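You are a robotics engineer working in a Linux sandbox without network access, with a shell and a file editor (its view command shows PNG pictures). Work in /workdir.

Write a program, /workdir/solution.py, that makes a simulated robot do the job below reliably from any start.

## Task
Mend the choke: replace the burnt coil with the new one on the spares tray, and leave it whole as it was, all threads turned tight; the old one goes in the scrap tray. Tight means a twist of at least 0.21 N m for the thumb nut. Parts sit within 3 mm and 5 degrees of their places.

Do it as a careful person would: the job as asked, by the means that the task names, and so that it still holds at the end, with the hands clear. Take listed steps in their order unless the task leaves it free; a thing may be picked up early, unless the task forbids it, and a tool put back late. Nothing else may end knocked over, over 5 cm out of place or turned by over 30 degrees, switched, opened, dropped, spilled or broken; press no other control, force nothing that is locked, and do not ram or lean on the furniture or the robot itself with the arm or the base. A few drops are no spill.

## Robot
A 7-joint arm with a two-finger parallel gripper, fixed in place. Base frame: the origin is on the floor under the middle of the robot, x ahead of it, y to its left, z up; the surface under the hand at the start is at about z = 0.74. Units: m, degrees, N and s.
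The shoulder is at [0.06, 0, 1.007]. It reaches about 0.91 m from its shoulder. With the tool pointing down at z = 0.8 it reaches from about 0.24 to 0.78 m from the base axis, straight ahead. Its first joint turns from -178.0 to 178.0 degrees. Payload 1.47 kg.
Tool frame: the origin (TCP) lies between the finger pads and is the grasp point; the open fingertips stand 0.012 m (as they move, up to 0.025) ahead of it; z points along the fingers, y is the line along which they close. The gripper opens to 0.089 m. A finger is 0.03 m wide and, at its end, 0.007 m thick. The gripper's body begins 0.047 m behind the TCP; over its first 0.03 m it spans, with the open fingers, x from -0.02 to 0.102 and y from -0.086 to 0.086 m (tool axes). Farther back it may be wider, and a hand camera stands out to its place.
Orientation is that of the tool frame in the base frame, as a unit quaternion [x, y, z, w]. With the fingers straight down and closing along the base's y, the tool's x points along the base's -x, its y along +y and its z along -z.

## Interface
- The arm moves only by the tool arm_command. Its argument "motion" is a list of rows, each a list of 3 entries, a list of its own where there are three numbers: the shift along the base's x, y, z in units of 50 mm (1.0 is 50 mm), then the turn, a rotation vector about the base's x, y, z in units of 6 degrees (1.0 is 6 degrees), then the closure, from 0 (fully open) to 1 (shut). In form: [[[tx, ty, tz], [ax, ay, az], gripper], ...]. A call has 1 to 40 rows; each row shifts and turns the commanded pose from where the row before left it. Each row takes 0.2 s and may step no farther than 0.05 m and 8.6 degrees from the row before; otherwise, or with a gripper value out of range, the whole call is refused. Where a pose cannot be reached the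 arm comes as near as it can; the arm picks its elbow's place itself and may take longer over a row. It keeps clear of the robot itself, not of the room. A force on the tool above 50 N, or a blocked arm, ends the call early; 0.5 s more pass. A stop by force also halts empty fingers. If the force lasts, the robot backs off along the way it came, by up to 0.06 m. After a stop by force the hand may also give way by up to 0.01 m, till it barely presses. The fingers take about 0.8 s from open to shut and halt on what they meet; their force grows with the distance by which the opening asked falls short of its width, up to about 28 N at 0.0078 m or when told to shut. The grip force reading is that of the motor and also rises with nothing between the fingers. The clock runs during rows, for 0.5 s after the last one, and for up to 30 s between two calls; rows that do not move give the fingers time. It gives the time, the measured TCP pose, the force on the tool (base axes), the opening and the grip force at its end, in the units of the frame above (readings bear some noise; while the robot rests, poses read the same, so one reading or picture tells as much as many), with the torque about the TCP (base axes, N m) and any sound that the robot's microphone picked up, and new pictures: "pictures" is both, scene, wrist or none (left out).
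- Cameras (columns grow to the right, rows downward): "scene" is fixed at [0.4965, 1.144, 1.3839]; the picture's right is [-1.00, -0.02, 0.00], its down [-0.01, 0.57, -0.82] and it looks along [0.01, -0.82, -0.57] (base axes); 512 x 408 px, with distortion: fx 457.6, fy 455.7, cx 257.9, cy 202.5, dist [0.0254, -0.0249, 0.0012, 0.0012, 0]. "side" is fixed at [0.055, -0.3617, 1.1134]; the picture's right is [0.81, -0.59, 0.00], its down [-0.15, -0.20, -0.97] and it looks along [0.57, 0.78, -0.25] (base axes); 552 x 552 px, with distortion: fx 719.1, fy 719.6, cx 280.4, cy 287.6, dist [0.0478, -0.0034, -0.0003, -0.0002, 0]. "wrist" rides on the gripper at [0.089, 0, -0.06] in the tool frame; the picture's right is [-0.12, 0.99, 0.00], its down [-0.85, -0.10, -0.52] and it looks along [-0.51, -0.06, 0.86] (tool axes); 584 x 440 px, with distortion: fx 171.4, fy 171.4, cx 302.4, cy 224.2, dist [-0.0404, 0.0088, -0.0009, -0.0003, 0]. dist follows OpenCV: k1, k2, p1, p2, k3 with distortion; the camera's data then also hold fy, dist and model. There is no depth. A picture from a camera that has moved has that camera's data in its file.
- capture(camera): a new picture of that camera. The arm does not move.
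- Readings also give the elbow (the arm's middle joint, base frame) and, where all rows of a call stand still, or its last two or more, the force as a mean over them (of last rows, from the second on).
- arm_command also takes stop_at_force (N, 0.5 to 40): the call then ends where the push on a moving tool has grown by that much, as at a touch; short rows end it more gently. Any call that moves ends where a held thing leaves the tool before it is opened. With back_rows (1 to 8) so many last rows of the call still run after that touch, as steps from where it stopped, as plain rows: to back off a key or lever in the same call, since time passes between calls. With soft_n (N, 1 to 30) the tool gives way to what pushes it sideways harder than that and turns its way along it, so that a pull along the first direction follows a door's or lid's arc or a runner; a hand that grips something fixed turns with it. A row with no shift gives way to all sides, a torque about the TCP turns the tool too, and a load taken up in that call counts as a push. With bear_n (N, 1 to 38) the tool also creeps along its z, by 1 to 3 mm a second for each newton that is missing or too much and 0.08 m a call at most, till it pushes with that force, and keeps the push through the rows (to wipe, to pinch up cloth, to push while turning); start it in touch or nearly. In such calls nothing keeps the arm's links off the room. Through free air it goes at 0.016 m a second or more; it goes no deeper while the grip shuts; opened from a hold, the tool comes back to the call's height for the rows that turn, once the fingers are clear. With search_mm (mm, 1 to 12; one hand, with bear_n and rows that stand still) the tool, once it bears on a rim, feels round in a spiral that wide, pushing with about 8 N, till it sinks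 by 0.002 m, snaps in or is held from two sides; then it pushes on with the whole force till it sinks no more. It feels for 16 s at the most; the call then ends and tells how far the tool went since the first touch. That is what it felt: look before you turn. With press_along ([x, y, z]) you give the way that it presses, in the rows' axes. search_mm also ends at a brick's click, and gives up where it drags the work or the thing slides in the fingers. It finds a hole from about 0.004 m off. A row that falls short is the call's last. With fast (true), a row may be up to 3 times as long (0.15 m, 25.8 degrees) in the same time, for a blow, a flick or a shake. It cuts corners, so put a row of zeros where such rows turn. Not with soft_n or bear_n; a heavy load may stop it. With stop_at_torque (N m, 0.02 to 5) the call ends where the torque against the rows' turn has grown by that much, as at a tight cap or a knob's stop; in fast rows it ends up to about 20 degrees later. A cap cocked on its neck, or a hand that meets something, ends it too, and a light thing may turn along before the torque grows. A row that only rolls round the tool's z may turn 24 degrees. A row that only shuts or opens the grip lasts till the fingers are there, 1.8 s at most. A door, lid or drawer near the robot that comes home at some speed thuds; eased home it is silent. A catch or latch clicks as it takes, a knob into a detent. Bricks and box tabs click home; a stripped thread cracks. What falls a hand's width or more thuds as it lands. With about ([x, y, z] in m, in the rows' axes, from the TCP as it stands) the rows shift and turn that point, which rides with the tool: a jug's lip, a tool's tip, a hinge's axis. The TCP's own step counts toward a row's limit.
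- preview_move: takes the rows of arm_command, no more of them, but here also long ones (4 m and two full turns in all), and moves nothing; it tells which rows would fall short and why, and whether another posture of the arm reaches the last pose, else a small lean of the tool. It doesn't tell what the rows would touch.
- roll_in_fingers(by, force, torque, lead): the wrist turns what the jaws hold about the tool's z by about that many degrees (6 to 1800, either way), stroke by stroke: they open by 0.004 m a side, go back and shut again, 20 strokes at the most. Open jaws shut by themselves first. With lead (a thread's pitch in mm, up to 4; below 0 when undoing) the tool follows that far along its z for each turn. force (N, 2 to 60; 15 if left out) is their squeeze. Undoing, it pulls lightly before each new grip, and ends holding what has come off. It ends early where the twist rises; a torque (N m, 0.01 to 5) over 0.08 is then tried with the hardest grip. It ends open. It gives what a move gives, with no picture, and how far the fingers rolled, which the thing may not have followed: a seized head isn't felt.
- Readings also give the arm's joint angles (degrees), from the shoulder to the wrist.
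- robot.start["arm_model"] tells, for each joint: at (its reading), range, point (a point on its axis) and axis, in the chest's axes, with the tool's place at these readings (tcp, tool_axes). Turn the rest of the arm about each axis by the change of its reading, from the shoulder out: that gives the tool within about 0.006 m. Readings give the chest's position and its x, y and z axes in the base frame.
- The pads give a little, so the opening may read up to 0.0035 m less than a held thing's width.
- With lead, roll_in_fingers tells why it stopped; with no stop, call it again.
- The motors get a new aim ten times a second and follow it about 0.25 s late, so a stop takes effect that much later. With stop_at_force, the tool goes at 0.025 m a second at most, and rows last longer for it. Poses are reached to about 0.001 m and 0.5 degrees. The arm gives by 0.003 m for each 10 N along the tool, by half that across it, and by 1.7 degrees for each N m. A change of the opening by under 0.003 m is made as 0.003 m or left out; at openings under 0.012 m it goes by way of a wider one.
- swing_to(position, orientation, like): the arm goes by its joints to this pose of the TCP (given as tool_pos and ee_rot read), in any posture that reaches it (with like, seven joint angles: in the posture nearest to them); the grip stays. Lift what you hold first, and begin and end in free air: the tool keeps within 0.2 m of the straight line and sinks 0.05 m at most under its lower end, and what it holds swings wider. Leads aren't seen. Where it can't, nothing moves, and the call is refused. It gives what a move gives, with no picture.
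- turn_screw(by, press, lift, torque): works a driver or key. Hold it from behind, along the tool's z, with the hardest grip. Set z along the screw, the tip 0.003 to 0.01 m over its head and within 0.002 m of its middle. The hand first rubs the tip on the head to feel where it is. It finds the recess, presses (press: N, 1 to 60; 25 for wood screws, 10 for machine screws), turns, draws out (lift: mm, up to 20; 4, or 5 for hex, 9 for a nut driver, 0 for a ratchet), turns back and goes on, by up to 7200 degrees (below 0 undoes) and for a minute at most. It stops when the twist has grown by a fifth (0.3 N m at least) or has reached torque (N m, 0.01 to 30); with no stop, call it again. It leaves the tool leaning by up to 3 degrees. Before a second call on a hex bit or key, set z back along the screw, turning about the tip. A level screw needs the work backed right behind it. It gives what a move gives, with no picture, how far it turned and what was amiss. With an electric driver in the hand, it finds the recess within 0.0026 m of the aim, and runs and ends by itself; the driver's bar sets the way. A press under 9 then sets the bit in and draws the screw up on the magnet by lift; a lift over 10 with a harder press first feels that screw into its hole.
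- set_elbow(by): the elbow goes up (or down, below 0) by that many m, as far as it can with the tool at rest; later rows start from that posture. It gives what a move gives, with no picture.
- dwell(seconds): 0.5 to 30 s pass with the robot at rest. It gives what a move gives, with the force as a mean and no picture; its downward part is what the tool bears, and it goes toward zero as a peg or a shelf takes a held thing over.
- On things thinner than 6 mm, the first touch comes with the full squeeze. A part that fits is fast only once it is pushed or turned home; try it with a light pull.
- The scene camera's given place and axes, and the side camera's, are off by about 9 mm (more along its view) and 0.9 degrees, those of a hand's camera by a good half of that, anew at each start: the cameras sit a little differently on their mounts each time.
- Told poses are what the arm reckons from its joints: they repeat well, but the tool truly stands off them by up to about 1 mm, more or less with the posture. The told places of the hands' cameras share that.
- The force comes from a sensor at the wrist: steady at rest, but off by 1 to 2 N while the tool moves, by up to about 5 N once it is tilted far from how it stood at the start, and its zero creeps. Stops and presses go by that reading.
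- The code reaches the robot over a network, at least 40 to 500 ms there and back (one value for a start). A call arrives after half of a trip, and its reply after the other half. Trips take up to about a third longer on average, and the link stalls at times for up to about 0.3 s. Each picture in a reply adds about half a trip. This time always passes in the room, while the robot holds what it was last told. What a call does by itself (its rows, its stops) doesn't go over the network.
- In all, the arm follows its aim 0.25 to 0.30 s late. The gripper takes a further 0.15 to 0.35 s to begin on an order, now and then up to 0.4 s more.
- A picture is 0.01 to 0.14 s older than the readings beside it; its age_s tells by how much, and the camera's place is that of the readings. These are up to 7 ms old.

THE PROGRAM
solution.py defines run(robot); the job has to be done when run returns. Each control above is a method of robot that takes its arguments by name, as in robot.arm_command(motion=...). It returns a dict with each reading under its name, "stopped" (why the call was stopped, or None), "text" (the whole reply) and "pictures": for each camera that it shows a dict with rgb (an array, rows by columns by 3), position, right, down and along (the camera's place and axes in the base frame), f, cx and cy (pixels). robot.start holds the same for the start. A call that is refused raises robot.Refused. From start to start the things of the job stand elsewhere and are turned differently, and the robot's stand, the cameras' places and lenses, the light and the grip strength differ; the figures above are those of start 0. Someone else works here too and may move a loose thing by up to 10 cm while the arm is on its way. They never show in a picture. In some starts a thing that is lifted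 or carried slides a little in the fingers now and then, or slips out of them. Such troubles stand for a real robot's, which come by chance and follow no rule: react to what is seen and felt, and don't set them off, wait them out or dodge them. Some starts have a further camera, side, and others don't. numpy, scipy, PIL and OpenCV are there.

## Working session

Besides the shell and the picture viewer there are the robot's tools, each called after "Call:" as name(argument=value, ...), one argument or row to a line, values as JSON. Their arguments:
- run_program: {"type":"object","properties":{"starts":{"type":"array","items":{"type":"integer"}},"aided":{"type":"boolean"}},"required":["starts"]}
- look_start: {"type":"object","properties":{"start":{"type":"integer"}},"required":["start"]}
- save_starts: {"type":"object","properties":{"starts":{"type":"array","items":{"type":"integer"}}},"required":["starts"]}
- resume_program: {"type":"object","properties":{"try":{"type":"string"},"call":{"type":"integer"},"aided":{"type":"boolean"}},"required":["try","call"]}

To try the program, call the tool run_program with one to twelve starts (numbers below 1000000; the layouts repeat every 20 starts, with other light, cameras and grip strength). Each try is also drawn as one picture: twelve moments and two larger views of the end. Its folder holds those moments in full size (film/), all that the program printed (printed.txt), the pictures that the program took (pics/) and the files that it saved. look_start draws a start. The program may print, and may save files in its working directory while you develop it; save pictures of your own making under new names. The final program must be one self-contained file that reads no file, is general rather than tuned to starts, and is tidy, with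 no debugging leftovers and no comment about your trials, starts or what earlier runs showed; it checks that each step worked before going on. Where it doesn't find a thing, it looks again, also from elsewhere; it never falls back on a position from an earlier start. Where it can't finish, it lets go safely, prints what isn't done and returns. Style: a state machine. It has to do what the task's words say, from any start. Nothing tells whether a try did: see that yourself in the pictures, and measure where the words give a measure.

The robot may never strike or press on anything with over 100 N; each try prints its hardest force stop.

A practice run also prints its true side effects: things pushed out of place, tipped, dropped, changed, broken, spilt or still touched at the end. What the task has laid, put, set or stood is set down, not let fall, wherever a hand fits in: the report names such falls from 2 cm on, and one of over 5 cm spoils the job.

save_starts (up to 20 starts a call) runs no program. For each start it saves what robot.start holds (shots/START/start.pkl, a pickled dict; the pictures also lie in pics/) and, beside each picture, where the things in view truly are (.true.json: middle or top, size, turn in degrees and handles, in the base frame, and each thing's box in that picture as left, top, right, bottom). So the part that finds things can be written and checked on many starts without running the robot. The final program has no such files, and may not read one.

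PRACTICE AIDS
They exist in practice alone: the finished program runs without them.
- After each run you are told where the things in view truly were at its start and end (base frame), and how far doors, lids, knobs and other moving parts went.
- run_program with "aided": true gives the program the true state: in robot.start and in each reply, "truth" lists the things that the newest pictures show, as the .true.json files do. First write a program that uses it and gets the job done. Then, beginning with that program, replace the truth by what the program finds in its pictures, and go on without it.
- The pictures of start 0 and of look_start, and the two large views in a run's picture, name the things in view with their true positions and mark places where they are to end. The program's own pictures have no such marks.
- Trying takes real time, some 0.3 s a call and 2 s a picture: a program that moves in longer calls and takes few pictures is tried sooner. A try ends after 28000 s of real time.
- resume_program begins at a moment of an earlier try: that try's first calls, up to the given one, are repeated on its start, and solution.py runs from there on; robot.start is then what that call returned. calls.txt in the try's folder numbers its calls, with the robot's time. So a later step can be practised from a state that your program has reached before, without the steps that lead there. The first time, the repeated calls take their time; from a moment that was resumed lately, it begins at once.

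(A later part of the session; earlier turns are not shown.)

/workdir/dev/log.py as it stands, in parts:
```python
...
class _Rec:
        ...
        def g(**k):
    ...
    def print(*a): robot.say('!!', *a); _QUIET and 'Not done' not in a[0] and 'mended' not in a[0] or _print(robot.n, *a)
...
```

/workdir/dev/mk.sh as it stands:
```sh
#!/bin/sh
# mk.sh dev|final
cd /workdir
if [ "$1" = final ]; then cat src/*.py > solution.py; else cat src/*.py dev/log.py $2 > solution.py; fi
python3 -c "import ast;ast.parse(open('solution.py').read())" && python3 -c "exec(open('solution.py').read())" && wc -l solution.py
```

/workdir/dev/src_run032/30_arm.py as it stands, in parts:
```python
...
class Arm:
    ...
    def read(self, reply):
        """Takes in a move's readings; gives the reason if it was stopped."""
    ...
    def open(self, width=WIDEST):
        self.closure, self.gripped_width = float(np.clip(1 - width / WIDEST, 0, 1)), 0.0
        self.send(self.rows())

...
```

```bash
cd /workdir && grep -ho 'heard=.*' runs/0{23,28,29,30,32}_start*/trace.txt | sort | uniq -c | sort -rn | head; python3 - <<'EOF'
import re,glob
for s in ('119','104','102'):
    T=open(f'/workdir/runs/032_start{s}/trace.txt').read()
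    print(s,' '.join(('| ' if 'tighten' not in a else '')+f"{float(m)*100:.0f}" for a,m in re.findall(r'(screw_down/tighten|screw_down/spin) .* M(\S+) ',T)).replace('| 0 ','').replace('| -0 ','').replace('| 1 ','').replace('| -1 ',''), re.findall(r'tighten .* g(\d+)',T)[0])
EOF
dev/mk.sh final
```

```text
     73 heard=thud
      3 heard=thud, thud
119 | 4 | 3 | -2 | 4 | 4 | -2 | -16 22 26 36 27 23 27 25 8 3 6 | -19 12 8 -1 -5 24 31 25 19 19 13 13 1 -3 21 33 25 29 25 16 12 8 -4 15 | 4 | -2 | 3 | 4 | -2 | 4 | -22 23 29 27 26 25 22 15 12 8 -1 22 32 28 23 18 10 8 0 -5 24 31 26 21 19 9 9 6 -4 22 35 34 28
104 | -2 | 5 | -2 | 4 | -2 | -2 -3 5 7 17 18 31 34 25 21 17 11 10 5 1 -11 34 | 4 | 4 | 5 | 5 | -6 4 -5 -7 -1 10 19 24 38 28 20 17 5 7 1 -8 14 27 24 9 16 | 5 40 19 16 12 12 1 2 -16 25 29 25 17 15 15 8 -1 -10 24 29 21 27 13 7 28
102 | 4 | 4 | 4 | -2 | 3 | 4 | -4 25 20 10 7 6 9 -7 18 20 31 31 22 13 12 11 -1 -3 21 40 34 | 3 | 3 | 2 | 4 | -3 27 25 18 8 8 3 -7 24 29 23 26 26 18 14 7 1 5 25 30 19 26 16 17 28
1681 solution.py
```

Call:
run_program(
  starts=[2001,2002,2003,2004,2005,2006,2007,2008,2009,2010,2011,2012],
)

```text
start 2001: the program ran to its end; ended at 1002 s after 478 calls; force stops 0; side effects: none; picture: runs/033_start2001/film.png
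truly, at the start (base frame, m): choke core middle [0.453, 0.541, 0.793], turned -156.0 degrees; coil middle [0.417, 0.762, 0.763], turned 136.0 degrees; coil middle [0.419, 0.526, 0.791], turned -156.0 degrees; yoke bar middle [0.454, 0.541, 0.83], turned -156.0 degrees; thumb nut middle [0.488, 0.557, 0.848], turned -156.0 degrees; thumb nut middle [0.419, 0.526, 0.848], turned -156.0 degrees; burnt coil middle [0.488, 0.557, 0.791], turned -156.0 degrees; scrap tray top [0.359, 0.345, 0.737], turned -165.0 degrees; leaflet middle [0.675, 0.299, 0.87], turned -98.0 degrees; scrap tray middle [0.359, 0.345, 0.747], turned -165.0 degrees
truly, at the end (base frame, m): choke core middle [0.453, 0.541, 0.793], turned -156.0 degrees; coil middle [0.487, 0.557, 0.79], turned 114.0 degrees; coil middle [0.419, 0.526, 0.79], turned -156.0 degrees; yoke bar middle [0.453, 0.541, 0.83], turned -155.0 degrees; thumb nut middle [0.488, 0.557, 0.848], turned -102.0 degrees; thumb nut middle [0.419, 0.526, 0.848], turned -119.0 degrees; burnt coil middle [0.36, 0.343, 0.763], turned -166.0 degrees; scrap tray top [0.359, 0.345, 0.737], turned -165.0 degrees; leaflet middle [0.675, 0.299, 0.87], turned -98.0 degrees; scrap tray middle [0.359, 0.345, 0.747], turned -165.0 degrees; spares tray middle [0.414, 0.778, 0.738], turned -90.0 degrees
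REMOVE_NUTS: a part slipped out of the fingers
FIT_NEW_COIL: a part slipped out of the fingers
The choke is mended.

start 2002: the program ran to its end; ended at 1131 s after 527 calls; force stops 0; side effects: none; picture: runs/033_start2002/film.png
truly, at the start (base frame, m): choke core middle [0.466, 0.372, 0.801], turned -139.0 degrees; coil middle [0.58, 0.636, 0.774], turned 76.0 degrees; coil middle [0.44, 0.35, 0.799], turned -139.0 degrees; yoke bar middle [0.466, 0.372, 0.834], turned -139.0 degrees; thumb nut middle [0.491, 0.395, 0.85], turned -139.0 degrees; thumb nut middle [0.44, 0.35, 0.85], turned -139.0 degrees; burnt coil middle [0.491, 0.395, 0.799], turned -139.0 degrees; scrap tray top [0.569, -0.006, 0.751], turned -86.0 degrees; scrap tray middle [0.569, -0.006, 0.76], turned -86.0 degrees
truly, at the end (base frame, m): choke core middle [0.466, 0.372, 0.801], turned -139.0 degrees; coil middle [0.491, 0.394, 0.798], turned -49.0 degrees; coil middle [0.441, 0.35, 0.798], turned -139.0 degrees; yoke bar middle [0.466, 0.372, 0.834], turned -139.0 degrees; thumb nut middle [0.491, 0.395, 0.85], turned 56.0 degrees; thumb nut middle [0.441, 0.35, 0.85], turned 106.0 degrees; burnt coil middle [0.571, -0.006, 0.774], turned -176.0 degrees; scrap tray top [0.569, -0.006, 0.751], turned -86.0 degrees; leaflet middle [0.786, 0.259, 0.883], turned -91.0 degrees; spares tray middle [0.591, 0.655, 0.752], turned -85.0 degrees
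The choke is mended.

start 2003: the program ran to its end; ended at 1051 s after 507 calls; force stops 0; side effects: none; picture: runs/033_start2003/film.png
truly, at the start (base frame, m): choke core middle [0.657, -0.032, 0.796], turned -111.0 degrees; coil middle [0.67, 0.0, 0.794], turned -111.0 degrees; coil middle [0.872, 0.109, 0.769], turned -133.0 degrees; yoke bar middle [0.657, -0.032, 0.83], turned -111.0 degrees; thumb nut middle [0.67, 0.0, 0.846], turned -111.0 degrees; thumb nut middle [0.645, -0.063, 0.846], turned -111.0 degrees; burnt coil middle [0.645, -0.064, 0.794], turned -111.0 degrees; scrap tray top [0.35, -0.37, 0.746], turned -131.0 degrees
truly, at the end (base frame, m): choke core middle [0.657, -0.032, 0.796], turned -111.0 degrees; coil middle [0.669, 0.0, 0.794], turned -111.0 degrees; coil middle [0.645, -0.063, 0.794], turned -111.0 degrees; yoke bar middle [0.656, -0.032, 0.83], turned -112.0 degrees; thumb nut middle [0.669, 0.0, 0.846], turned 167.0 degrees; thumb nut middle [0.645, -0.063, 0.846], turned -141.0 degrees; burnt coil middle [0.351, -0.37, 0.769], turned 139.0 degrees; scrap tray top [0.35, -0.37, 0.746], turned -131.0 degrees; leaflet middle [0.706, -0.282, 0.875], turned -133.0 degrees; spares tray middle [0.876, 0.087, 0.747], turned -155.0 degrees
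SCRAP_BURNT_COIL: a part slipped out of the fingers
SCRAP_BURNT_COIL: a part slipped out of the fingers
The choke is mended.

start 2004: the program ran to its end; ended at 1215 s after 518 calls; force stops 0; side effects: none; picture: runs/033_start2004/film.png
truly, at the start (base frame, m): choke core middle [0.435, 0.394, 0.8], turned -95.0 degrees; coil middle [0.439, 0.43, 0.798], turned -95.0 degrees; coil middle [0.46, 0.634, 0.772], turned -61.0 degrees; yoke bar middle [0.435, 0.394, 0.836], turned -95.0 degrees; thumb nut middle [0.439, 0.429, 0.852], turned -95.0 degrees; thumb nut middle [0.432, 0.359, 0.852], turned -95.0 degrees; burnt coil middle [0.432, 0.358, 0.798], turned -95.0 degrees; scrap tray top [0.413, 0.074, 0.747], turned -101.0 degrees; leaflet middle [0.729, 0.314, 0.886], turned -84.0 degrees; scrap tray middle [0.413, 0.074, 0.757], turned -101.0 degrees
truly, at the end (base frame, m): choke core middle [0.435, 0.394, 0.8], turned -95.0 degrees; coil middle [0.439, 0.429, 0.798], turned -95.0 degrees; coil middle [0.432, 0.359, 0.798], turned -5.0 degrees; yoke bar middle [0.435, 0.393, 0.835], turned -95.0 degrees; thumb nut middle [0.439, 0.429, 0.852], turned -3.0 degrees; thumb nut middle [0.432, 0.359, 0.852], turned -5.0 degrees; burnt coil middle [0.415, 0.075, 0.771], turned 168.0 degrees; scrap tray top [0.413, 0.074, 0.747], turned -101.0 degrees; spares tray middle [0.473, 0.629, 0.749], turned -81.0 degrees; leaflet middle [0.729, 0.314, 0.886], turned -84.0 degrees; scrap tray middle [0.413, 0.074, 0.757], turned -101.0 degrees
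The choke is mended.

start 2005: the program ran to its end; ended at 1107 s after 593 calls; force stops 0; side effects: none; picture: runs/033_start2005/film.png
truly, at the start (base frame, m): choke core middle [0.497, 0.228, 0.791], turned -105.0 degrees; coil middle [0.507, 0.262, 0.789], turned -105.0 degrees; coil middle [0.526, 0.626, 0.763], turned 44.0 degrees; yoke bar middle [0.497, 0.228, 0.827], turned -105.0 degrees; thumb nut middle [0.507, 0.262, 0.843], turned -105.0 degrees; thumb nut middle [0.488, 0.193, 0.843], turned -105.0 degrees; burnt coil middle [0.488, 0.193, 0.789], turned -105.0 degrees; scrap tray top [0.574, 0.04, 0.739], turned -87.0 degrees; scrap tray middle [0.574, 0.04, 0.749], turned -87.0 degrees
truly, at the end (base frame, m): choke core middle [0.497, 0.228, 0.791], turned -105.0 degrees; coil middle [0.506, 0.262, 0.789], turned -105.0 degrees; coil middle [0.487, 0.193, 0.789], turned 75.0 degrees; yoke bar middle [0.496, 0.227, 0.827], turned -105.0 degrees; thumb nut middle [0.506, 0.262, 0.843], turned 12.0 degrees; thumb nut middle [0.488, 0.193, 0.843], turned -2.0 degrees; burnt coil middle [0.576, 0.039, 0.763], turned -177.0 degrees; scrap tray top [0.574, 0.04, 0.739], turned -87.0 degrees; scrap tray middle [0.574, 0.04, 0.749], turned -87.0 degrees
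The choke is mended.

start 2006: the program ran to its end; ended at 1034 s after 535 calls; force stops 0; side effects: none; picture: runs/033_start2006/film.png
truly, at the start (base frame, m): choke core middle [0.723, 0.028, 0.798], turned 171.0 degrees; coil middle [0.758, 0.023, 0.796], turned 171.0 degrees; coil middle [0.866, 0.178, 0.769], turned -130.0 degrees; yoke bar middle [0.723, 0.028, 0.833], turned 171.0 degrees; thumb nut middle [0.758, 0.023, 0.85], turned 171.0 degrees; thumb nut middle [0.688, 0.034, 0.85], turned 171.0 degrees; burnt coil middle [0.688, 0.034, 0.796], turned 171.0 degrees; scrap tray top [0.448, -0.239, 0.745], turned -149.0 degrees; scrap tray middle [0.448, -0.239, 0.756], turned -149.0 degrees
truly, at the end (base frame, m): choke core middle [0.723, 0.028, 0.798], turned 171.0 degrees; coil middle [0.758, 0.023, 0.795], turned 171.0 degrees; coil middle [0.688, 0.033, 0.795], turned 171.0 degrees; yoke bar middle [0.722, 0.027, 0.833], turned 171.0 degrees; thumb nut middle [0.758, 0.023, 0.85], turned -91.0 degrees; thumb nut middle [0.688, 0.033, 0.85], turned -109.0 degrees; burnt coil middle [0.452, -0.243, 0.77], turned 121.0 degrees; scrap tray top [0.448, -0.239, 0.745], turned -149.0 degrees; leaflet middle [0.812, -0.303, 0.881], turned -124.0 degrees; spares tray middle [0.859, 0.171, 0.746], turned -89.0 degrees; scrap tray middle [0.448, -0.239, 0.756], turned -149.0 degrees
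REMOVE_NUTS: a part slipped out of the fingers
FIT_YOKE: a part slipped out of the fingers
The choke is mended.

start 2007: the program ran to its end; ended at 1088 s after 492 calls; force stops 0; side effects: none; picture: runs/033_start2007/film.png
truly, at the start (base frame, m): choke core middle [0.335, -0.414, 0.791], turned -126.0 degrees; coil middle [0.687, -0.376, 0.761], turned 126.0 degrees; coil middle [0.313, -0.445, 0.789], turned -126.0 degrees; yoke bar middle [0.335, -0.414, 0.829], turned -126.0 degrees; thumb nut middle [0.357, -0.384, 0.846], turned -126.0 degrees; thumb nut middle [0.313, -0.445, 0.846], turned -126.0 degrees; burnt coil middle [0.357, -0.384, 0.789], turned -126.0 degrees; scrap tray top [0.067, -0.435, 0.735], turned 170.0 degrees
truly, at the end (base frame, m): choke core middle [0.335, -0.414, 0.791], turned -126.0 degrees; coil middle [0.357, -0.384, 0.789], turned 54.0 degrees; coil middle [0.313, -0.444, 0.789], turned -126.0 degrees; yoke bar middle [0.335, -0.414, 0.829], turned -126.0 degrees; thumb nut middle [0.357, -0.384, 0.846], turned -68.0 degrees; thumb nut middle [0.313, -0.444, 0.846], turned -52.0 degrees; burnt coil middle [0.067, -0.436, 0.761], turned -100.0 degrees; scrap tray top [0.067, -0.435, 0.735], turned 170.0 degrees; leaflet middle [0.362, -0.626, 0.866], turned -169.0 degrees; scrap tray middle [0.067, -0.435, 0.744], turned 170.0 degrees
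The choke is mended.

start 2008: the program ran to its end; ended at 1025 s after 492 calls; force stops 0; side effects: none; picture: runs/033_start2008/film.png
truly, at the start (base frame, m): choke core middle [0.521, 0.445, 0.796], turned -145.0 degrees; coil middle [0.552, 0.466, 0.794], turned -145.0 degrees; coil middle [0.488, 0.613, 0.766], turned -77.0 degrees; yoke bar middle [0.521, 0.445, 0.834], turned -145.0 degrees; thumb nut middle [0.552, 0.466, 0.852], turned -145.0 degrees; thumb nut middle [0.49, 0.423, 0.852], turned -145.0 degrees; burnt coil middle [0.49, 0.423, 0.794], turned -145.0 degrees; scrap tray top [0.561, -0.035, 0.74], turned -84.0 degrees
truly, at the end (base frame, m): choke core middle [0.521, 0.444, 0.796], turned -145.0 degrees; coil middle [0.552, 0.466, 0.794], turned -145.0 degrees; coil middle [0.49, 0.423, 0.794], turned -145.0 degrees; yoke bar middle [0.521, 0.444, 0.834], turned -144.0 degrees; thumb nut middle [0.552, 0.466, 0.852], turned 6.0 degrees; thumb nut middle [0.49, 0.423, 0.852], turned 34.0 degrees; burnt coil middle [0.56, -0.035, 0.766], turned -174.0 degrees; scrap tray top [0.561, -0.035, 0.74], turned -84.0 degrees; leaflet middle [0.775, 0.437, 0.859], turned -90.0 degrees; spares tray middle [0.476, 0.604, 0.741], turned -100.0 degrees
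FIT_NEW_COIL: the fingers did not shut squarely on the new coil
The choke is mended.

start 2009: the program ran to its end; ended at 948 s after 480 calls; force stops 0; side effects: none; picture: runs/033_start2009/film.png
truly, at the start (base frame, m): choke core middle [0.297, 0.47, 0.798], turned -54.0 degrees; coil middle [0.275, 0.5, 0.796], turned -54.0 degrees; coil middle [-0.009, 0.653, 0.768], turned 118.0 degrees; yoke bar middle [0.297, 0.47, 0.834], turned -54.0 degrees; thumb nut middle [0.275, 0.5, 0.852], turned -54.0 degrees; thumb nut middle [0.318, 0.44, 0.852], turned -54.0 degrees; burnt coil middle [0.319, 0.44, 0.796], turned -54.0 degrees; scrap tray top [0.49, 0.248, 0.744], turned -36.0 degrees
truly, at the end (base frame, m): choke core middle [0.297, 0.47, 0.798], turned -54.0 degrees; coil middle [0.275, 0.5, 0.795], turned -54.0 degrees; coil middle [0.318, 0.44, 0.795], turned 126.0 degrees; yoke bar middle [0.297, 0.47, 0.834], turned -53.0 degrees; thumb nut middle [0.275, 0.5, 0.852], turned -11.0 degrees; thumb nut middle [0.318, 0.44, 0.852], turned -2.0 degrees; burnt coil middle [0.491, 0.247, 0.769], turned -127.0 degrees; scrap tray top [0.49, 0.248, 0.744], turned -36.0 degrees; leaflet middle [0.502, 0.663, 0.863], turned -39.0 degrees; scrap tray middle [0.49, 0.248, 0.754], turned -36.0 degrees
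The choke is mended.

start 2010: the program ran to its end; ended at 877 s after 469 calls; force stops 0; side effects: none; picture: runs/033_start2010/film.png
truly, at the start (base frame, m): choke core middle [0.518, 0.36, 0.797], turned -63.0 degrees; coil middle [0.501, 0.392, 0.795], turned -63.0 degrees; coil middle [0.576, 0.583, 0.768], turned -164.0 degrees; yoke bar middle [0.518, 0.36, 0.833], turned -63.0 degrees; thumb nut middle [0.501, 0.391, 0.849], turned -63.0 degrees; thumb nut middle [0.534, 0.328, 0.849], turned -63.0 degrees; burnt coil middle [0.534, 0.328, 0.795], turned -63.0 degrees; scrap tray top [0.491, 0.017, 0.744], turned -80.0 degrees; spares tray middle [0.589, 0.572, 0.745], turned -87.0 degrees
truly, at the end (base frame, m): choke core middle [0.518, 0.36, 0.797], turned -63.0 degrees; coil middle [0.501, 0.391, 0.795], turned -63.0 degrees; coil middle [0.534, 0.328, 0.795], turned -153.0 degrees; yoke bar middle [0.518, 0.359, 0.833], turned -63.0 degrees; thumb nut middle [0.501, 0.391, 0.849], turned -118.0 degrees; thumb nut middle [0.534, 0.328, 0.849], turned -111.0 degrees; burnt coil middle [0.493, 0.018, 0.768], turned -170.0 degrees; scrap tray top [0.491, 0.017, 0.744], turned -80.0 degrees; leaflet middle [0.773, 0.319, 0.863], turned -86.0 degrees; spares tray middle [0.589, 0.572, 0.745], turned -87.0 degrees; scrap tray middle [0.491, 0.017, 0.754], turned -80.0 degrees
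The choke is mended.

start 2011: the program ran to its end; ended at 1232 s after 603 calls; force stops 0; side effects: none; picture: runs/033_start2011/film.png
truly, at the start (base frame, m): choke core middle [0.574, 0.325, 0.79], turned -91.0 degrees; coil middle [0.574, 0.358, 0.788], turned -91.0 degrees; coil middle [0.486, 0.514, 0.764], turned -151.0 degrees; yoke bar middle [0.574, 0.325, 0.822], turned -91.0 degrees; thumb nut middle [0.574, 0.358, 0.837], turned -91.0 degrees; thumb nut middle [0.573, 0.293, 0.837], turned -91.0 degrees; burnt coil middle [0.573, 0.293, 0.788], turned -91.0 degrees; scrap tray top [0.412, 0.169, 0.742], turned -10.0 degrees; scrap tray middle [0.412, 0.169, 0.753], turned -10.0 degrees
truly, at the end (base frame, m): choke core middle [0.572, 0.326, 0.79], turned -90.0 degrees; coil middle [0.572, 0.358, 0.788], turned -90.0 degrees; coil middle [0.572, 0.293, 0.788], turned -90.0 degrees; yoke bar middle [0.572, 0.326, 0.822], turned -90.0 degrees; thumb nut middle [0.573, 0.358, 0.837], turned 143.0 degrees; thumb nut middle [0.572, 0.293, 0.837], turned 139.0 degrees; burnt coil middle [0.396, 0.173, 0.764], turned 171.0 degrees; scrap tray top [0.412, 0.169, 0.742], turned -10.0 degrees; scrap tray middle [0.412, 0.169, 0.753], turned -10.0 degrees; spares tray middle [0.486, 0.514, 0.743], turned -89.0 degrees; leaflet middle [0.803, 0.263, 0.867], turned -84.0 degrees
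The choke is mended.

start 2012: the program ran to its end; ended at 1129 s after 535 calls; force stops 0; side effects: none; picture: runs/033_start2012/film.png
truly, at the start (base frame, m): choke core middle [0.319, 0.534, 0.8], turned -8.0 degrees; coil middle [0.285, 0.539, 0.798], turned -8.0 degrees; coil middle [0.118, 0.658, 0.773], turned 17.0 degrees; yoke bar middle [0.319, 0.534, 0.834], turned -8.0 degrees; thumb nut middle [0.285, 0.539, 0.85], turned -8.0 degrees; thumb nut middle [0.353, 0.529, 0.85], turned -8.0 degrees; burnt coil middle [0.353, 0.529, 0.798], turned -8.0 degrees; scrap tray top [0.393, 0.382, 0.749], turned 88.0 degrees; spares tray middle [0.101, 0.657, 0.751], turned -59.0 degrees
truly, at the end (base frame, m): choke core middle [0.319, 0.534, 0.8], turned -8.0 degrees; coil middle [0.285, 0.539, 0.798], turned -8.0 degrees; coil middle [0.353, 0.53, 0.798], turned -8.0 degrees; yoke bar middle [0.318, 0.534, 0.834], turned -8.0 degrees; thumb nut middle [0.285, 0.538, 0.85], turned 19.0 degrees; thumb nut middle [0.353, 0.529, 0.85], turned 27.0 degrees; burnt coil middle [0.394, 0.381, 0.772], turned 88.0 degrees; scrap tray top [0.393, 0.382, 0.749], turned 88.0 degrees; scrap tray middle [0.393, 0.382, 0.758], turned 88.0 degrees; leaflet middle [0.564, 0.667, 0.878], turned -39.0 degrees; spares tray middle [0.101, 0.657, 0.751], turned -59.0 degrees
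The choke is mended.
```

```bash
cd /workdir && ls runs | tail -15 && wc -l solution.py && python -c "import ast;ast.parse(open('solution.py').read())" && grep -n "open(\|truth\|imwrite\|pickle" solution.py | head
```

```text
032_start118
032_start119
032_start120
033_start2001
033_start2002
033_start2003
033_start2004
033_start2005
033_start2006
033_start2007
033_start2008
033_start2009
033_start2010
033_start2011
033_start2012
1681 solution.py
855:    def open(self, width=WIDEST):
860:        self.open(0.0)
1244:            arm.open(width_of(part.body) + GAPE)
1274:        arm.open(opening)
1305:            arm.open(width_of(part.body) + GAPE)
1327:        arm.open(width_of(load) + 0.009)
1393:        arm.open(width_of(self.hold) + 0.011)
1487:            arm.open(arm.opening + 0.01)
1506:            self.arm.open()
1543:        arm.open()
```

View /workdir/runs/033_start2003/film.png

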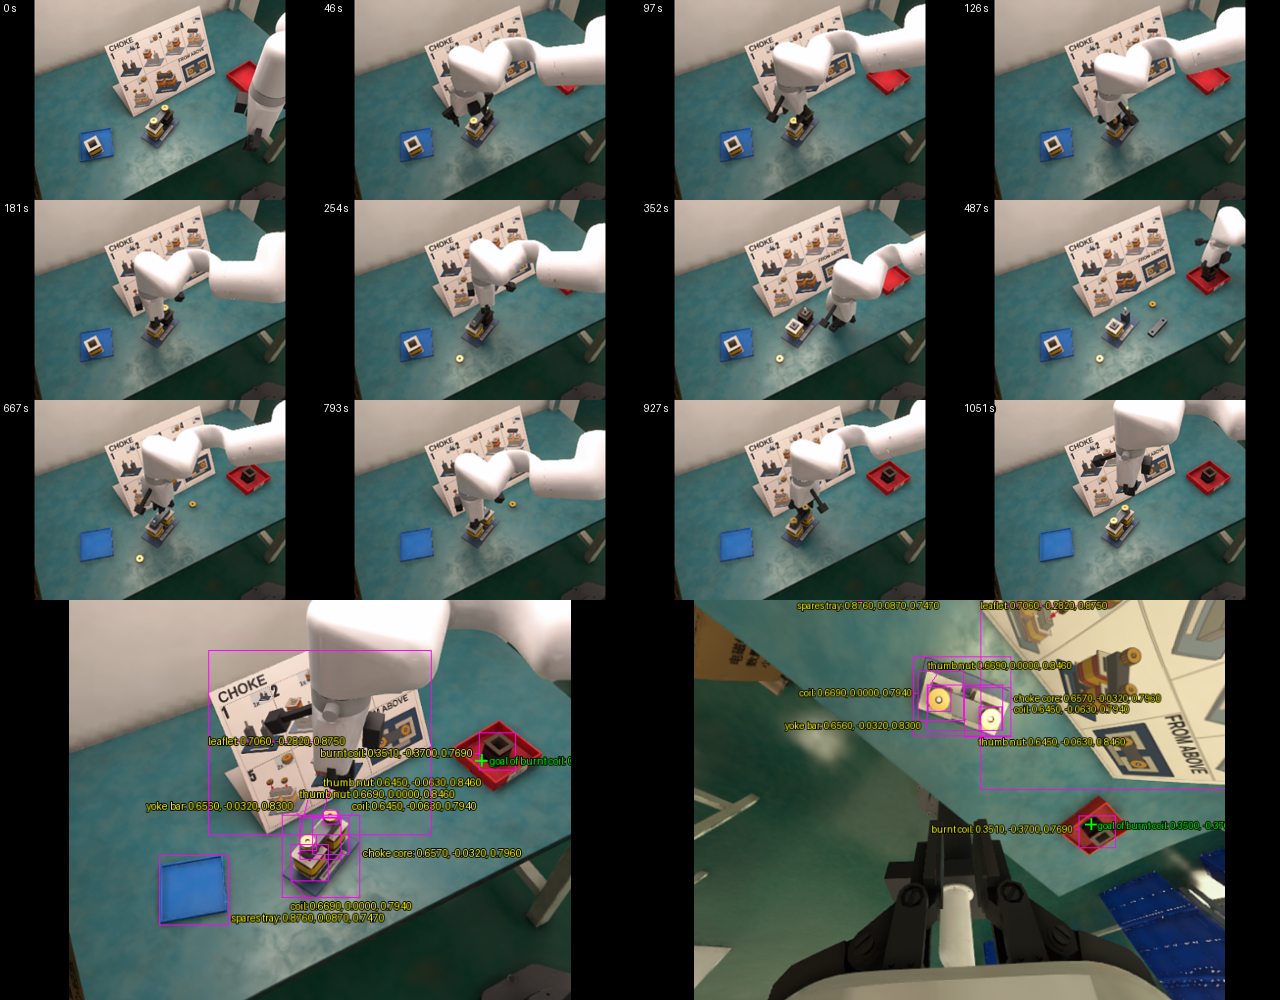

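Call:
run_program(
  starts=[2013,2014,2015,2016,2017,2018,2019,2020,2021,2022,2023,2024],
)

```text
start 2013: the program ran to its end; ended at 976 s after 510 calls; force stops 0; side effects: none; picture: runs/034_start2013/film.png
truly, at the start (base frame, m): choke core middle [0.536, 0.383, 0.801], turned -75.0 degrees; coil middle [0.527, 0.416, 0.799], turned -75.0 degrees; coil middle [0.442, 0.748, 0.774], turned 128.0 degrees; yoke bar middle [0.536, 0.383, 0.835], turned -75.0 degrees; thumb nut middle [0.527, 0.416, 0.851], turned -75.0 degrees; thumb nut middle [0.545, 0.351, 0.851], turned -75.0 degrees; burnt coil middle [0.545, 0.35, 0.799], turned -75.0 degrees; scrap tray top [0.623, 0.12, 0.752], turned -85.0 degrees; scrap tray middle [0.623, 0.12, 0.762], turned -85.0 degrees
truly, at the end (base frame, m): choke core middle [0.536, 0.383, 0.801], turned -75.0 degrees; coil middle [0.528, 0.416, 0.799], turned -75.0 degrees; coil middle [0.545, 0.351, 0.799], turned -165.0 degrees; yoke bar middle [0.537, 0.383, 0.835], turned -75.0 degrees; thumb nut middle [0.527, 0.416, 0.851], turned -9.0 degrees; thumb nut middle [0.545, 0.351, 0.851], turned -41.0 degrees; burnt coil middle [0.625, 0.12, 0.775], turned -174.0 degrees; scrap tray top [0.623, 0.12, 0.752], turned -85.0 degrees; leaflet middle [0.832, 0.317, 0.889], turned -97.0 degrees; scrap tray middle [0.623, 0.12, 0.762], turned -85.0 degrees
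The choke is mended.

start 2014: the program ran to its end; ended at 1053 s after 496 calls; force stops 0; side effects: none; picture: runs/034_start2014/film.png
truly, at the start (base frame, m): choke core middle [0.521, 0.433, 0.804], turned -154.0 degrees; coil middle [0.514, 0.647, 0.776], turned -178.0 degrees; coil middle [0.49, 0.418, 0.802], turned -154.0 degrees; yoke bar middle [0.521, 0.433, 0.839], turned -154.0 degrees; thumb nut middle [0.553, 0.449, 0.855], turned -154.0 degrees; thumb nut middle [0.49, 0.418, 0.855], turned -154.0 degrees; burnt coil middle [0.553, 0.449, 0.802], turned -154.0 degrees; scrap tray top [0.5, 0.129, 0.752], turned -109.0 degrees
truly, at the end (base frame, m): choke core middle [0.521, 0.434, 0.804], turned -154.0 degrees; coil middle [0.553, 0.449, 0.802], turned 116.0 degrees; coil middle [0.49, 0.419, 0.802], turned -154.0 degrees; yoke bar middle [0.522, 0.434, 0.839], turned -154.0 degrees; thumb nut middle [0.553, 0.449, 0.855], turned -127.0 degrees; thumb nut middle [0.49, 0.419, 0.855], turned -125.0 degrees; burnt coil middle [0.494, 0.131, 0.776], turned 162.0 degrees; scrap tray top [0.5, 0.129, 0.752], turned -109.0 degrees; leaflet middle [0.809, 0.366, 0.891], turned -96.0 degrees; spares tray middle [0.504, 0.64, 0.753], turned -82.0 degrees; scrap tray middle [0.5, 0.129, 0.762], turned -109.0 degrees
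The choke is mended.

start 2015: the program ran to its end; ended at 1010 s after 509 calls; force stops 0; side effects: none; picture: runs/034_start2015/film.png
truly, at the start (base frame, m): choke core middle [0.355, 0.432, 0.808], turned -114.0 degrees; coil middle [0.444, 0.768, 0.778], turned 51.0 degrees; coil middle [0.341, 0.398, 0.805], turned -114.0 degrees; yoke bar middle [0.355, 0.432, 0.844], turned -114.0 degrees; thumb nut middle [0.37, 0.465, 0.861], turned -114.0 degrees; thumb nut middle [0.341, 0.399, 0.861], turned -114.0 degrees; burnt coil middle [0.37, 0.465, 0.805], turned -114.0 degrees; scrap tray top [0.435, 0.16, 0.754], turned -98.0 degrees; scrap tray middle [0.435, 0.16, 0.764], turned -98.0 degrees
truly, at the end (base frame, m): choke core middle [0.355, 0.432, 0.808], turned -113.0 degrees; coil middle [0.369, 0.465, 0.805], turned 67.0 degrees; coil middle [0.341, 0.399, 0.805], turned -113.0 degrees; yoke bar middle [0.355, 0.432, 0.844], turned -113.0 degrees; thumb nut middle [0.37, 0.465, 0.861], turned 49.0 degrees; thumb nut middle [0.341, 0.399, 0.861], turned 114.0 degrees; burnt coil middle [0.438, 0.162, 0.779], turned 171.0 degrees; scrap tray top [0.435, 0.16, 0.754], turned -98.0 degrees; scrap tray middle [0.435, 0.16, 0.764], turned -98.0 degrees
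The choke is mended.

start 2016: the program ran to its end; ended at 1118 s after 473 calls; force stops 0; side effects: none; picture: runs/034_start2016/film.png
truly, at the start (base frame, m): choke core middle [0.548, 0.413, 0.797], turned -151.0 degrees; coil middle [0.543, 0.649, 0.768], turned 22.0 degrees; coil middle [0.516, 0.396, 0.794], turned -151.0 degrees; yoke bar middle [0.548, 0.413, 0.833], turned -151.0 degrees; thumb nut middle [0.58, 0.431, 0.85], turned -151.0 degrees; thumb nut middle [0.517, 0.396, 0.85], turned -151.0 degrees; burnt coil middle [0.58, 0.431, 0.794], turned -151.0 degrees; scrap tray top [0.614, 0.042, 0.743], turned -98.0 degrees; scrap tray middle [0.614, 0.042, 0.754], turned -98.0 degrees
truly, at the end (base frame, m): choke core middle [0.548, 0.413, 0.797], turned -151.0 degrees; coil middle [0.58, 0.431, 0.794], turned 29.0 degrees; coil middle [0.517, 0.396, 0.794], turned -151.0 degrees; yoke bar middle [0.548, 0.413, 0.833], turned -151.0 degrees; thumb nut middle [0.58, 0.431, 0.85], turned -46.0 degrees; thumb nut middle [0.517, 0.396, 0.85], turned 1.0 degrees; burnt coil middle [0.617, 0.041, 0.768], turned 171.0 degrees; scrap tray top [0.614, 0.042, 0.743], turned -98.0 degrees; leaflet middle [0.782, 0.374, 0.876], turned -88.0 degrees; spares tray middle [0.52, 0.655, 0.744], turned -88.0 degrees; scrap tray middle [0.614, 0.042, 0.754], turned -98.0 degrees
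The choke is mended.

start 2017: the program ran to its end; ended at 1030 s after 544 calls; force stops 0; side effects: none; picture: runs/034_start2017/film.png
truly, at the start (base frame, m): choke core middle [0.507, 0.315, 0.801], turned -55.0 degrees; coil middle [0.583, 0.651, 0.774], turned -165.0 degrees; coil middle [0.527, 0.287, 0.799], turned -55.0 degrees; yoke bar middle [0.507, 0.315, 0.836], turned -55.0 degrees; thumb nut middle [0.487, 0.343, 0.852], turned -55.0 degrees; thumb nut middle [0.526, 0.288, 0.852], turned -55.0 degrees; burnt coil middle [0.487, 0.343, 0.799], turned -55.0 degrees; scrap tray top [0.482, 0.082, 0.751], turned -89.0 degrees; scrap tray middle [0.482, 0.082, 0.762], turned -89.0 degrees
truly, at the end (base frame, m): choke core middle [0.507, 0.315, 0.801], turned -55.0 degrees; coil middle [0.487, 0.343, 0.799], turned -55.0 degrees; coil middle [0.527, 0.288, 0.799], turned -55.0 degrees; yoke bar middle [0.506, 0.316, 0.836], turned 125.0 degrees; thumb nut middle [0.487, 0.343, 0.852], turned -176.0 degrees; thumb nut middle [0.526, 0.288, 0.852], turned -90.0 degrees; burnt coil middle [0.482, 0.081, 0.774], turned -180.0 degrees; scrap tray top [0.482, 0.082, 0.751], turned -89.0 degrees; scrap tray middle [0.482, 0.082, 0.762], turned -89.0 degrees
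FIT_NUTS: a part slipped out of the fingers
The choke is mended.

start 2018: the program ran to its end; ended at 1044 s after 466 calls; force stops 0; side effects: none; picture: runs/034_start2018/film.png
truly, at the start (base frame, m): choke core middle [0.479, 0.483, 0.794], turned -52.0 degrees; coil middle [0.489, 0.68, 0.765], turned 114.0 degrees; coil middle [0.501, 0.454, 0.792], turned -52.0 degrees; yoke bar middle [0.479, 0.483, 0.831], turned -52.0 degrees; thumb nut middle [0.457, 0.512, 0.848], turned -52.0 degrees; thumb nut middle [0.501, 0.454, 0.848], turned -52.0 degrees; burnt coil middle [0.457, 0.512, 0.792], turned -52.0 degrees; scrap tray top [0.406, 0.28, 0.741], turned 105.0 degrees; scrap tray middle [0.406, 0.28, 0.751], turned 105.0 degrees
truly, at the end (base frame, m): choke core middle [0.479, 0.483, 0.794], turned -52.0 degrees; coil middle [0.457, 0.512, 0.792], turned -142.0 degrees; coil middle [0.501, 0.454, 0.792], turned -52.0 degrees; yoke bar middle [0.479, 0.483, 0.831], turned -52.0 degrees; thumb nut middle [0.457, 0.512, 0.848], turned 73.0 degrees; thumb nut middle [0.501, 0.454, 0.848], turned 82.0 degrees; burnt coil middle [0.406, 0.282, 0.765], turned -165.0 degrees; scrap tray top [0.406, 0.28, 0.741], turned 105.0 degrees; scrap tray middle [0.406, 0.28, 0.751], turned 105.0 degrees; spares tray middle [0.496, 0.69, 0.742], turned -80.0 degrees; leaflet middle [0.791, 0.33, 0.875], turned -84.0 degrees
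FIT_NEW_COIL: a part slipped out of the fingers
The choke is mended.

start 2019: the program ran to its end; ended at 1038 s after 531 calls; force stops 0; side effects: none; picture: runs/034_start2019/film.png
truly, at the start (base frame, m): choke core middle [0.286, 0.513, 0.8], turned -43.0 degrees; coil middle [0.26, 0.537, 0.797], turned -43.0 degrees; coil middle [0.02, 0.688, 0.771], turned 6.0 degrees; yoke bar middle [0.286, 0.513, 0.835], turned -43.0 degrees; thumb nut middle [0.26, 0.537, 0.852], turned -43.0 degrees; thumb nut middle [0.312, 0.489, 0.852], turned -43.0 degrees; burnt coil middle [0.313, 0.489, 0.797], turned -43.0 degrees; scrap tray top [0.558, 0.194, 0.747], turned -40.0 degrees; spares tray middle [0.04, 0.691, 0.748], turned -41.0 degrees
truly, at the end (base frame, m): choke core middle [0.286, 0.513, 0.8], turned -43.0 degrees; coil middle [0.26, 0.537, 0.797], turned -43.0 degrees; coil middle [0.312, 0.489, 0.797], turned 47.0 degrees; yoke bar middle [0.286, 0.513, 0.835], turned -43.0 degrees; thumb nut middle [0.26, 0.537, 0.852], turned 55.0 degrees; thumb nut middle [0.312, 0.489, 0.852], turned 58.0 degrees; burnt coil middle [0.56, 0.193, 0.771], turned -132.0 degrees; scrap tray top [0.558, 0.194, 0.747], turned -40.0 degrees; leaflet middle [0.574, 0.556, 0.879], turned -52.0 degrees; spares tray middle [0.04, 0.691, 0.748], turned -41.0 degrees
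The choke is mended.

start 2020: the program ran to its end; ended at 946 s after 449 calls; force stops 0; side effects: none; picture: runs/034_start2020/film.png
truly, at the start (base frame, m): choke core middle [0.608, 0.352, 0.799], turned -33.0 degrees; coil middle [0.577, 0.372, 0.797], turned -33.0 degrees; coil middle [0.493, 0.652, 0.77], turned 68.0 degrees; yoke bar middle [0.608, 0.352, 0.836], turned -33.0 degrees; thumb nut middle [0.577, 0.372, 0.854], turned -33.0 degrees; thumb nut middle [0.639, 0.332, 0.854], turned -33.0 degrees; burnt coil middle [0.639, 0.331, 0.797], turned -33.0 degrees; scrap tray top [0.566, 0.101, 0.744], turned -90.0 degrees; spares tray middle [0.513, 0.649, 0.746], turned -75.0 degrees
truly, at the end (base frame, m): choke core middle [0.608, 0.352, 0.799], turned -33.0 degrees; coil middle [0.577, 0.372, 0.797], turned -33.0 degrees; coil middle [0.639, 0.331, 0.797], turned -33.0 degrees; yoke bar middle [0.608, 0.352, 0.836], turned -33.0 degrees; thumb nut middle [0.577, 0.372, 0.854], turned 127.0 degrees; thumb nut middle [0.639, 0.331, 0.854], turned -89.0 degrees; burnt coil middle [0.568, 0.102, 0.769], turned 0.0 degrees; scrap tray top [0.566, 0.101, 0.744], turned -90.0 degrees; scrap tray middle [0.566, 0.101, 0.753], turned -90.0 degrees; leaflet middle [0.91, 0.314, 0.873], turned -106.0 degrees
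The choke is mended.

start 2021: the program ran to its end; ended at 919 s after 442 calls; force stops 0; side effects: none; picture: runs/034_start2021/film.png
truly, at the start (base frame, m): choke core middle [0.453, 0.541, 0.793], turned -156.0 degrees; coil middle [0.417, 0.762, 0.763], turned 136.0 degrees; coil middle [0.419, 0.526, 0.791], turned -156.0 degrees; yoke bar middle [0.454, 0.541, 0.83], turned -156.0 degrees; thumb nut middle [0.488, 0.557, 0.848], turned -156.0 degrees; thumb nut middle [0.419, 0.526, 0.848], turned -156.0 degrees; burnt coil middle [0.488, 0.557, 0.791], turned -156.0 degrees; scrap tray top [0.359, 0.345, 0.737], turned -165.0 degrees; leaflet middle [0.675, 0.299, 0.87], turned -98.0 degrees; scrap tray middle [0.359, 0.345, 0.747], turned -165.0 degrees
truly, at the end (base frame, m): choke core middle [0.453, 0.541, 0.793], turned -156.0 degrees; coil middle [0.488, 0.557, 0.79], turned 114.0 degrees; coil middle [0.419, 0.526, 0.79], turned -156.0 degrees; yoke bar middle [0.453, 0.542, 0.83], turned -155.0 degrees; thumb nut middle [0.488, 0.557, 0.848], turned -121.0 degrees; thumb nut middle [0.419, 0.526, 0.848], turned -124.0 degrees; burnt coil middle [0.361, 0.345, 0.763], turned -166.0 degrees; scrap tray top [0.359, 0.345, 0.737], turned -165.0 degrees; scrap tray middle [0.359, 0.345, 0.747], turned -165.0 degrees; leaflet middle [0.675, 0.299, 0.87], turned -98.0 degrees; spares tray middle [0.414, 0.778, 0.738], turned -90.0 degrees
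The choke is mended.

start 2022: the program ran to its end; ended at 323 s after 142 calls; force stops 0; side effects: none; picture: runs/034_start2022/film.png
truly, at the start (base frame, m): choke core middle [0.466, 0.372, 0.801], turned -139.0 degrees; coil middle [0.58, 0.636, 0.774], turned 76.0 degrees; coil middle [0.44, 0.35, 0.799], turned -139.0 degrees; yoke bar middle [0.466, 0.372, 0.834], turned -139.0 degrees; thumb nut middle [0.491, 0.395, 0.85], turned -139.0 degrees; thumb nut middle [0.44, 0.35, 0.85], turned -139.0 degrees; burnt coil middle [0.491, 0.395, 0.799], turned -139.0 degrees; scrap tray top [0.569, -0.006, 0.751], turned -86.0 degrees
truly, at the end (base frame, m): choke core middle [0.466, 0.372, 0.801], turned -139.0 degrees; coil middle [0.58, 0.636, 0.774], turned 76.0 degrees; coil middle [0.44, 0.35, 0.799], turned -139.0 degrees; yoke bar middle [0.466, 0.372, 0.834], turned -139.0 degrees; thumb nut middle [0.491, 0.395, 0.85], turned -139.0 degrees; thumb nut middle [0.44, 0.35, 0.85], turned -139.0 degrees; burnt coil middle [0.491, 0.395, 0.799], turned -139.0 degrees; scrap tray top [0.569, -0.006, 0.751], turned -86.0 degrees; leaflet middle [0.786, 0.259, 0.883], turned -91.0 degrees; spares tray middle [0.591, 0.655, 0.752], turned -85.0 degrees
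MEASURE_CHOKE: the choke was not seen from all sides
MEASURE_CHOKE: the choke was not seen from all sides
MEASURE_CHOKE: the choke was not seen from all sides
MEASURE_CHOKE: the choke was not seen from all sides
MEASURE_CHOKE: the choke was not seen from all sides
MEASURE_CHOKE: the choke was not seen from all sides
MEASURE_CHOKE: the choke was not seen from all sides
MEASURE_CHOKE: the choke was not seen from all sides
Not done: MEASURE_CHOKE, MAP_BENCH, REMOVE_NUTS, REMOVE_YOKE, SCRAP_BURNT_COIL, FIT_NEW_COIL, FIT_YOKE, FIT_NUTS, INSPECT

start 2023: the program ran to its end; ended at 1067 s after 495 calls; force stops 0; side effects: none; picture: runs/034_start2023/film.png
truly, at the start (base frame, m): choke core middle [0.657, -0.032, 0.796], turned -111.0 degrees; coil middle [0.67, 0.0, 0.794], turned -111.0 degrees; coil middle [0.872, 0.109, 0.769], turned -133.0 degrees; yoke bar middle [0.657, -0.032, 0.83], turned -111.0 degrees; thumb nut middle [0.67, 0.0, 0.846], turned -111.0 degrees; thumb nut middle [0.645, -0.063, 0.846], turned -111.0 degrees; burnt coil middle [0.645, -0.064, 0.794], turned -111.0 degrees; scrap tray top [0.35, -0.37, 0.746], turned -131.0 degrees; leaflet middle [0.706, -0.282, 0.875], turned -133.0 degrees
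truly, at the end (base frame, m): choke core middle [0.657, -0.032, 0.796], turned -111.0 degrees; coil middle [0.67, 0.0, 0.794], turned -111.0 degrees; coil middle [0.645, -0.063, 0.794], turned -111.0 degrees; yoke bar middle [0.657, -0.032, 0.83], turned -111.0 degrees; thumb nut middle [0.67, 0.0, 0.846], turned 166.0 degrees; thumb nut middle [0.645, -0.063, 0.846], turned -149.0 degrees; burnt coil middle [0.352, -0.368, 0.769], turned 140.0 degrees; scrap tray top [0.35, -0.37, 0.746], turned -130.0 degrees; leaflet middle [0.706, -0.282, 0.875], turned -133.0 degrees; spares tray middle [0.876, 0.087, 0.747], turned -155.0 degrees
The choke is mended.

start 2024: the program ran to its end; ended at 1033 s after 508 calls; force stops 0; side effects: none; picture: runs/034_start2024/film.png
truly, at the start (base frame, m): choke core middle [0.435, 0.394, 0.8], turned -95.0 degrees; coil middle [0.439, 0.43, 0.798], turned -95.0 degrees; coil middle [0.46, 0.634, 0.772], turned -61.0 degrees; yoke bar middle [0.435, 0.394, 0.836], turned -95.0 degrees; thumb nut middle [0.439, 0.429, 0.852], turned -95.0 degrees; thumb nut middle [0.432, 0.359, 0.852], turned -95.0 degrees; burnt coil middle [0.432, 0.358, 0.798], turned -95.0 degrees; scrap tray top [0.413, 0.074, 0.747], turned -101.0 degrees
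truly, at the end (base frame, m): choke core middle [0.435, 0.394, 0.8], turned -95.0 degrees; coil middle [0.439, 0.429, 0.798], turned -95.0 degrees; coil middle [0.432, 0.359, 0.798], turned -5.0 degrees; yoke bar middle [0.436, 0.394, 0.835], turned -94.0 degrees; thumb nut middle [0.439, 0.429, 0.852], turned -4.0 degrees; thumb nut middle [0.432, 0.359, 0.852], turned 9.0 degrees; burnt coil middle [0.408, 0.076, 0.771], turned 170.0 degrees; scrap tray top [0.413, 0.074, 0.747], turned -101.0 degrees; spares tray middle [0.473, 0.628, 0.749], turned -81.0 degrees; leaflet middle [0.729, 0.314, 0.886], turned -84.0 degrees; scrap tray middle [0.413, 0.074, 0.757], turned -101.0 degrees
The choke is mended.
```

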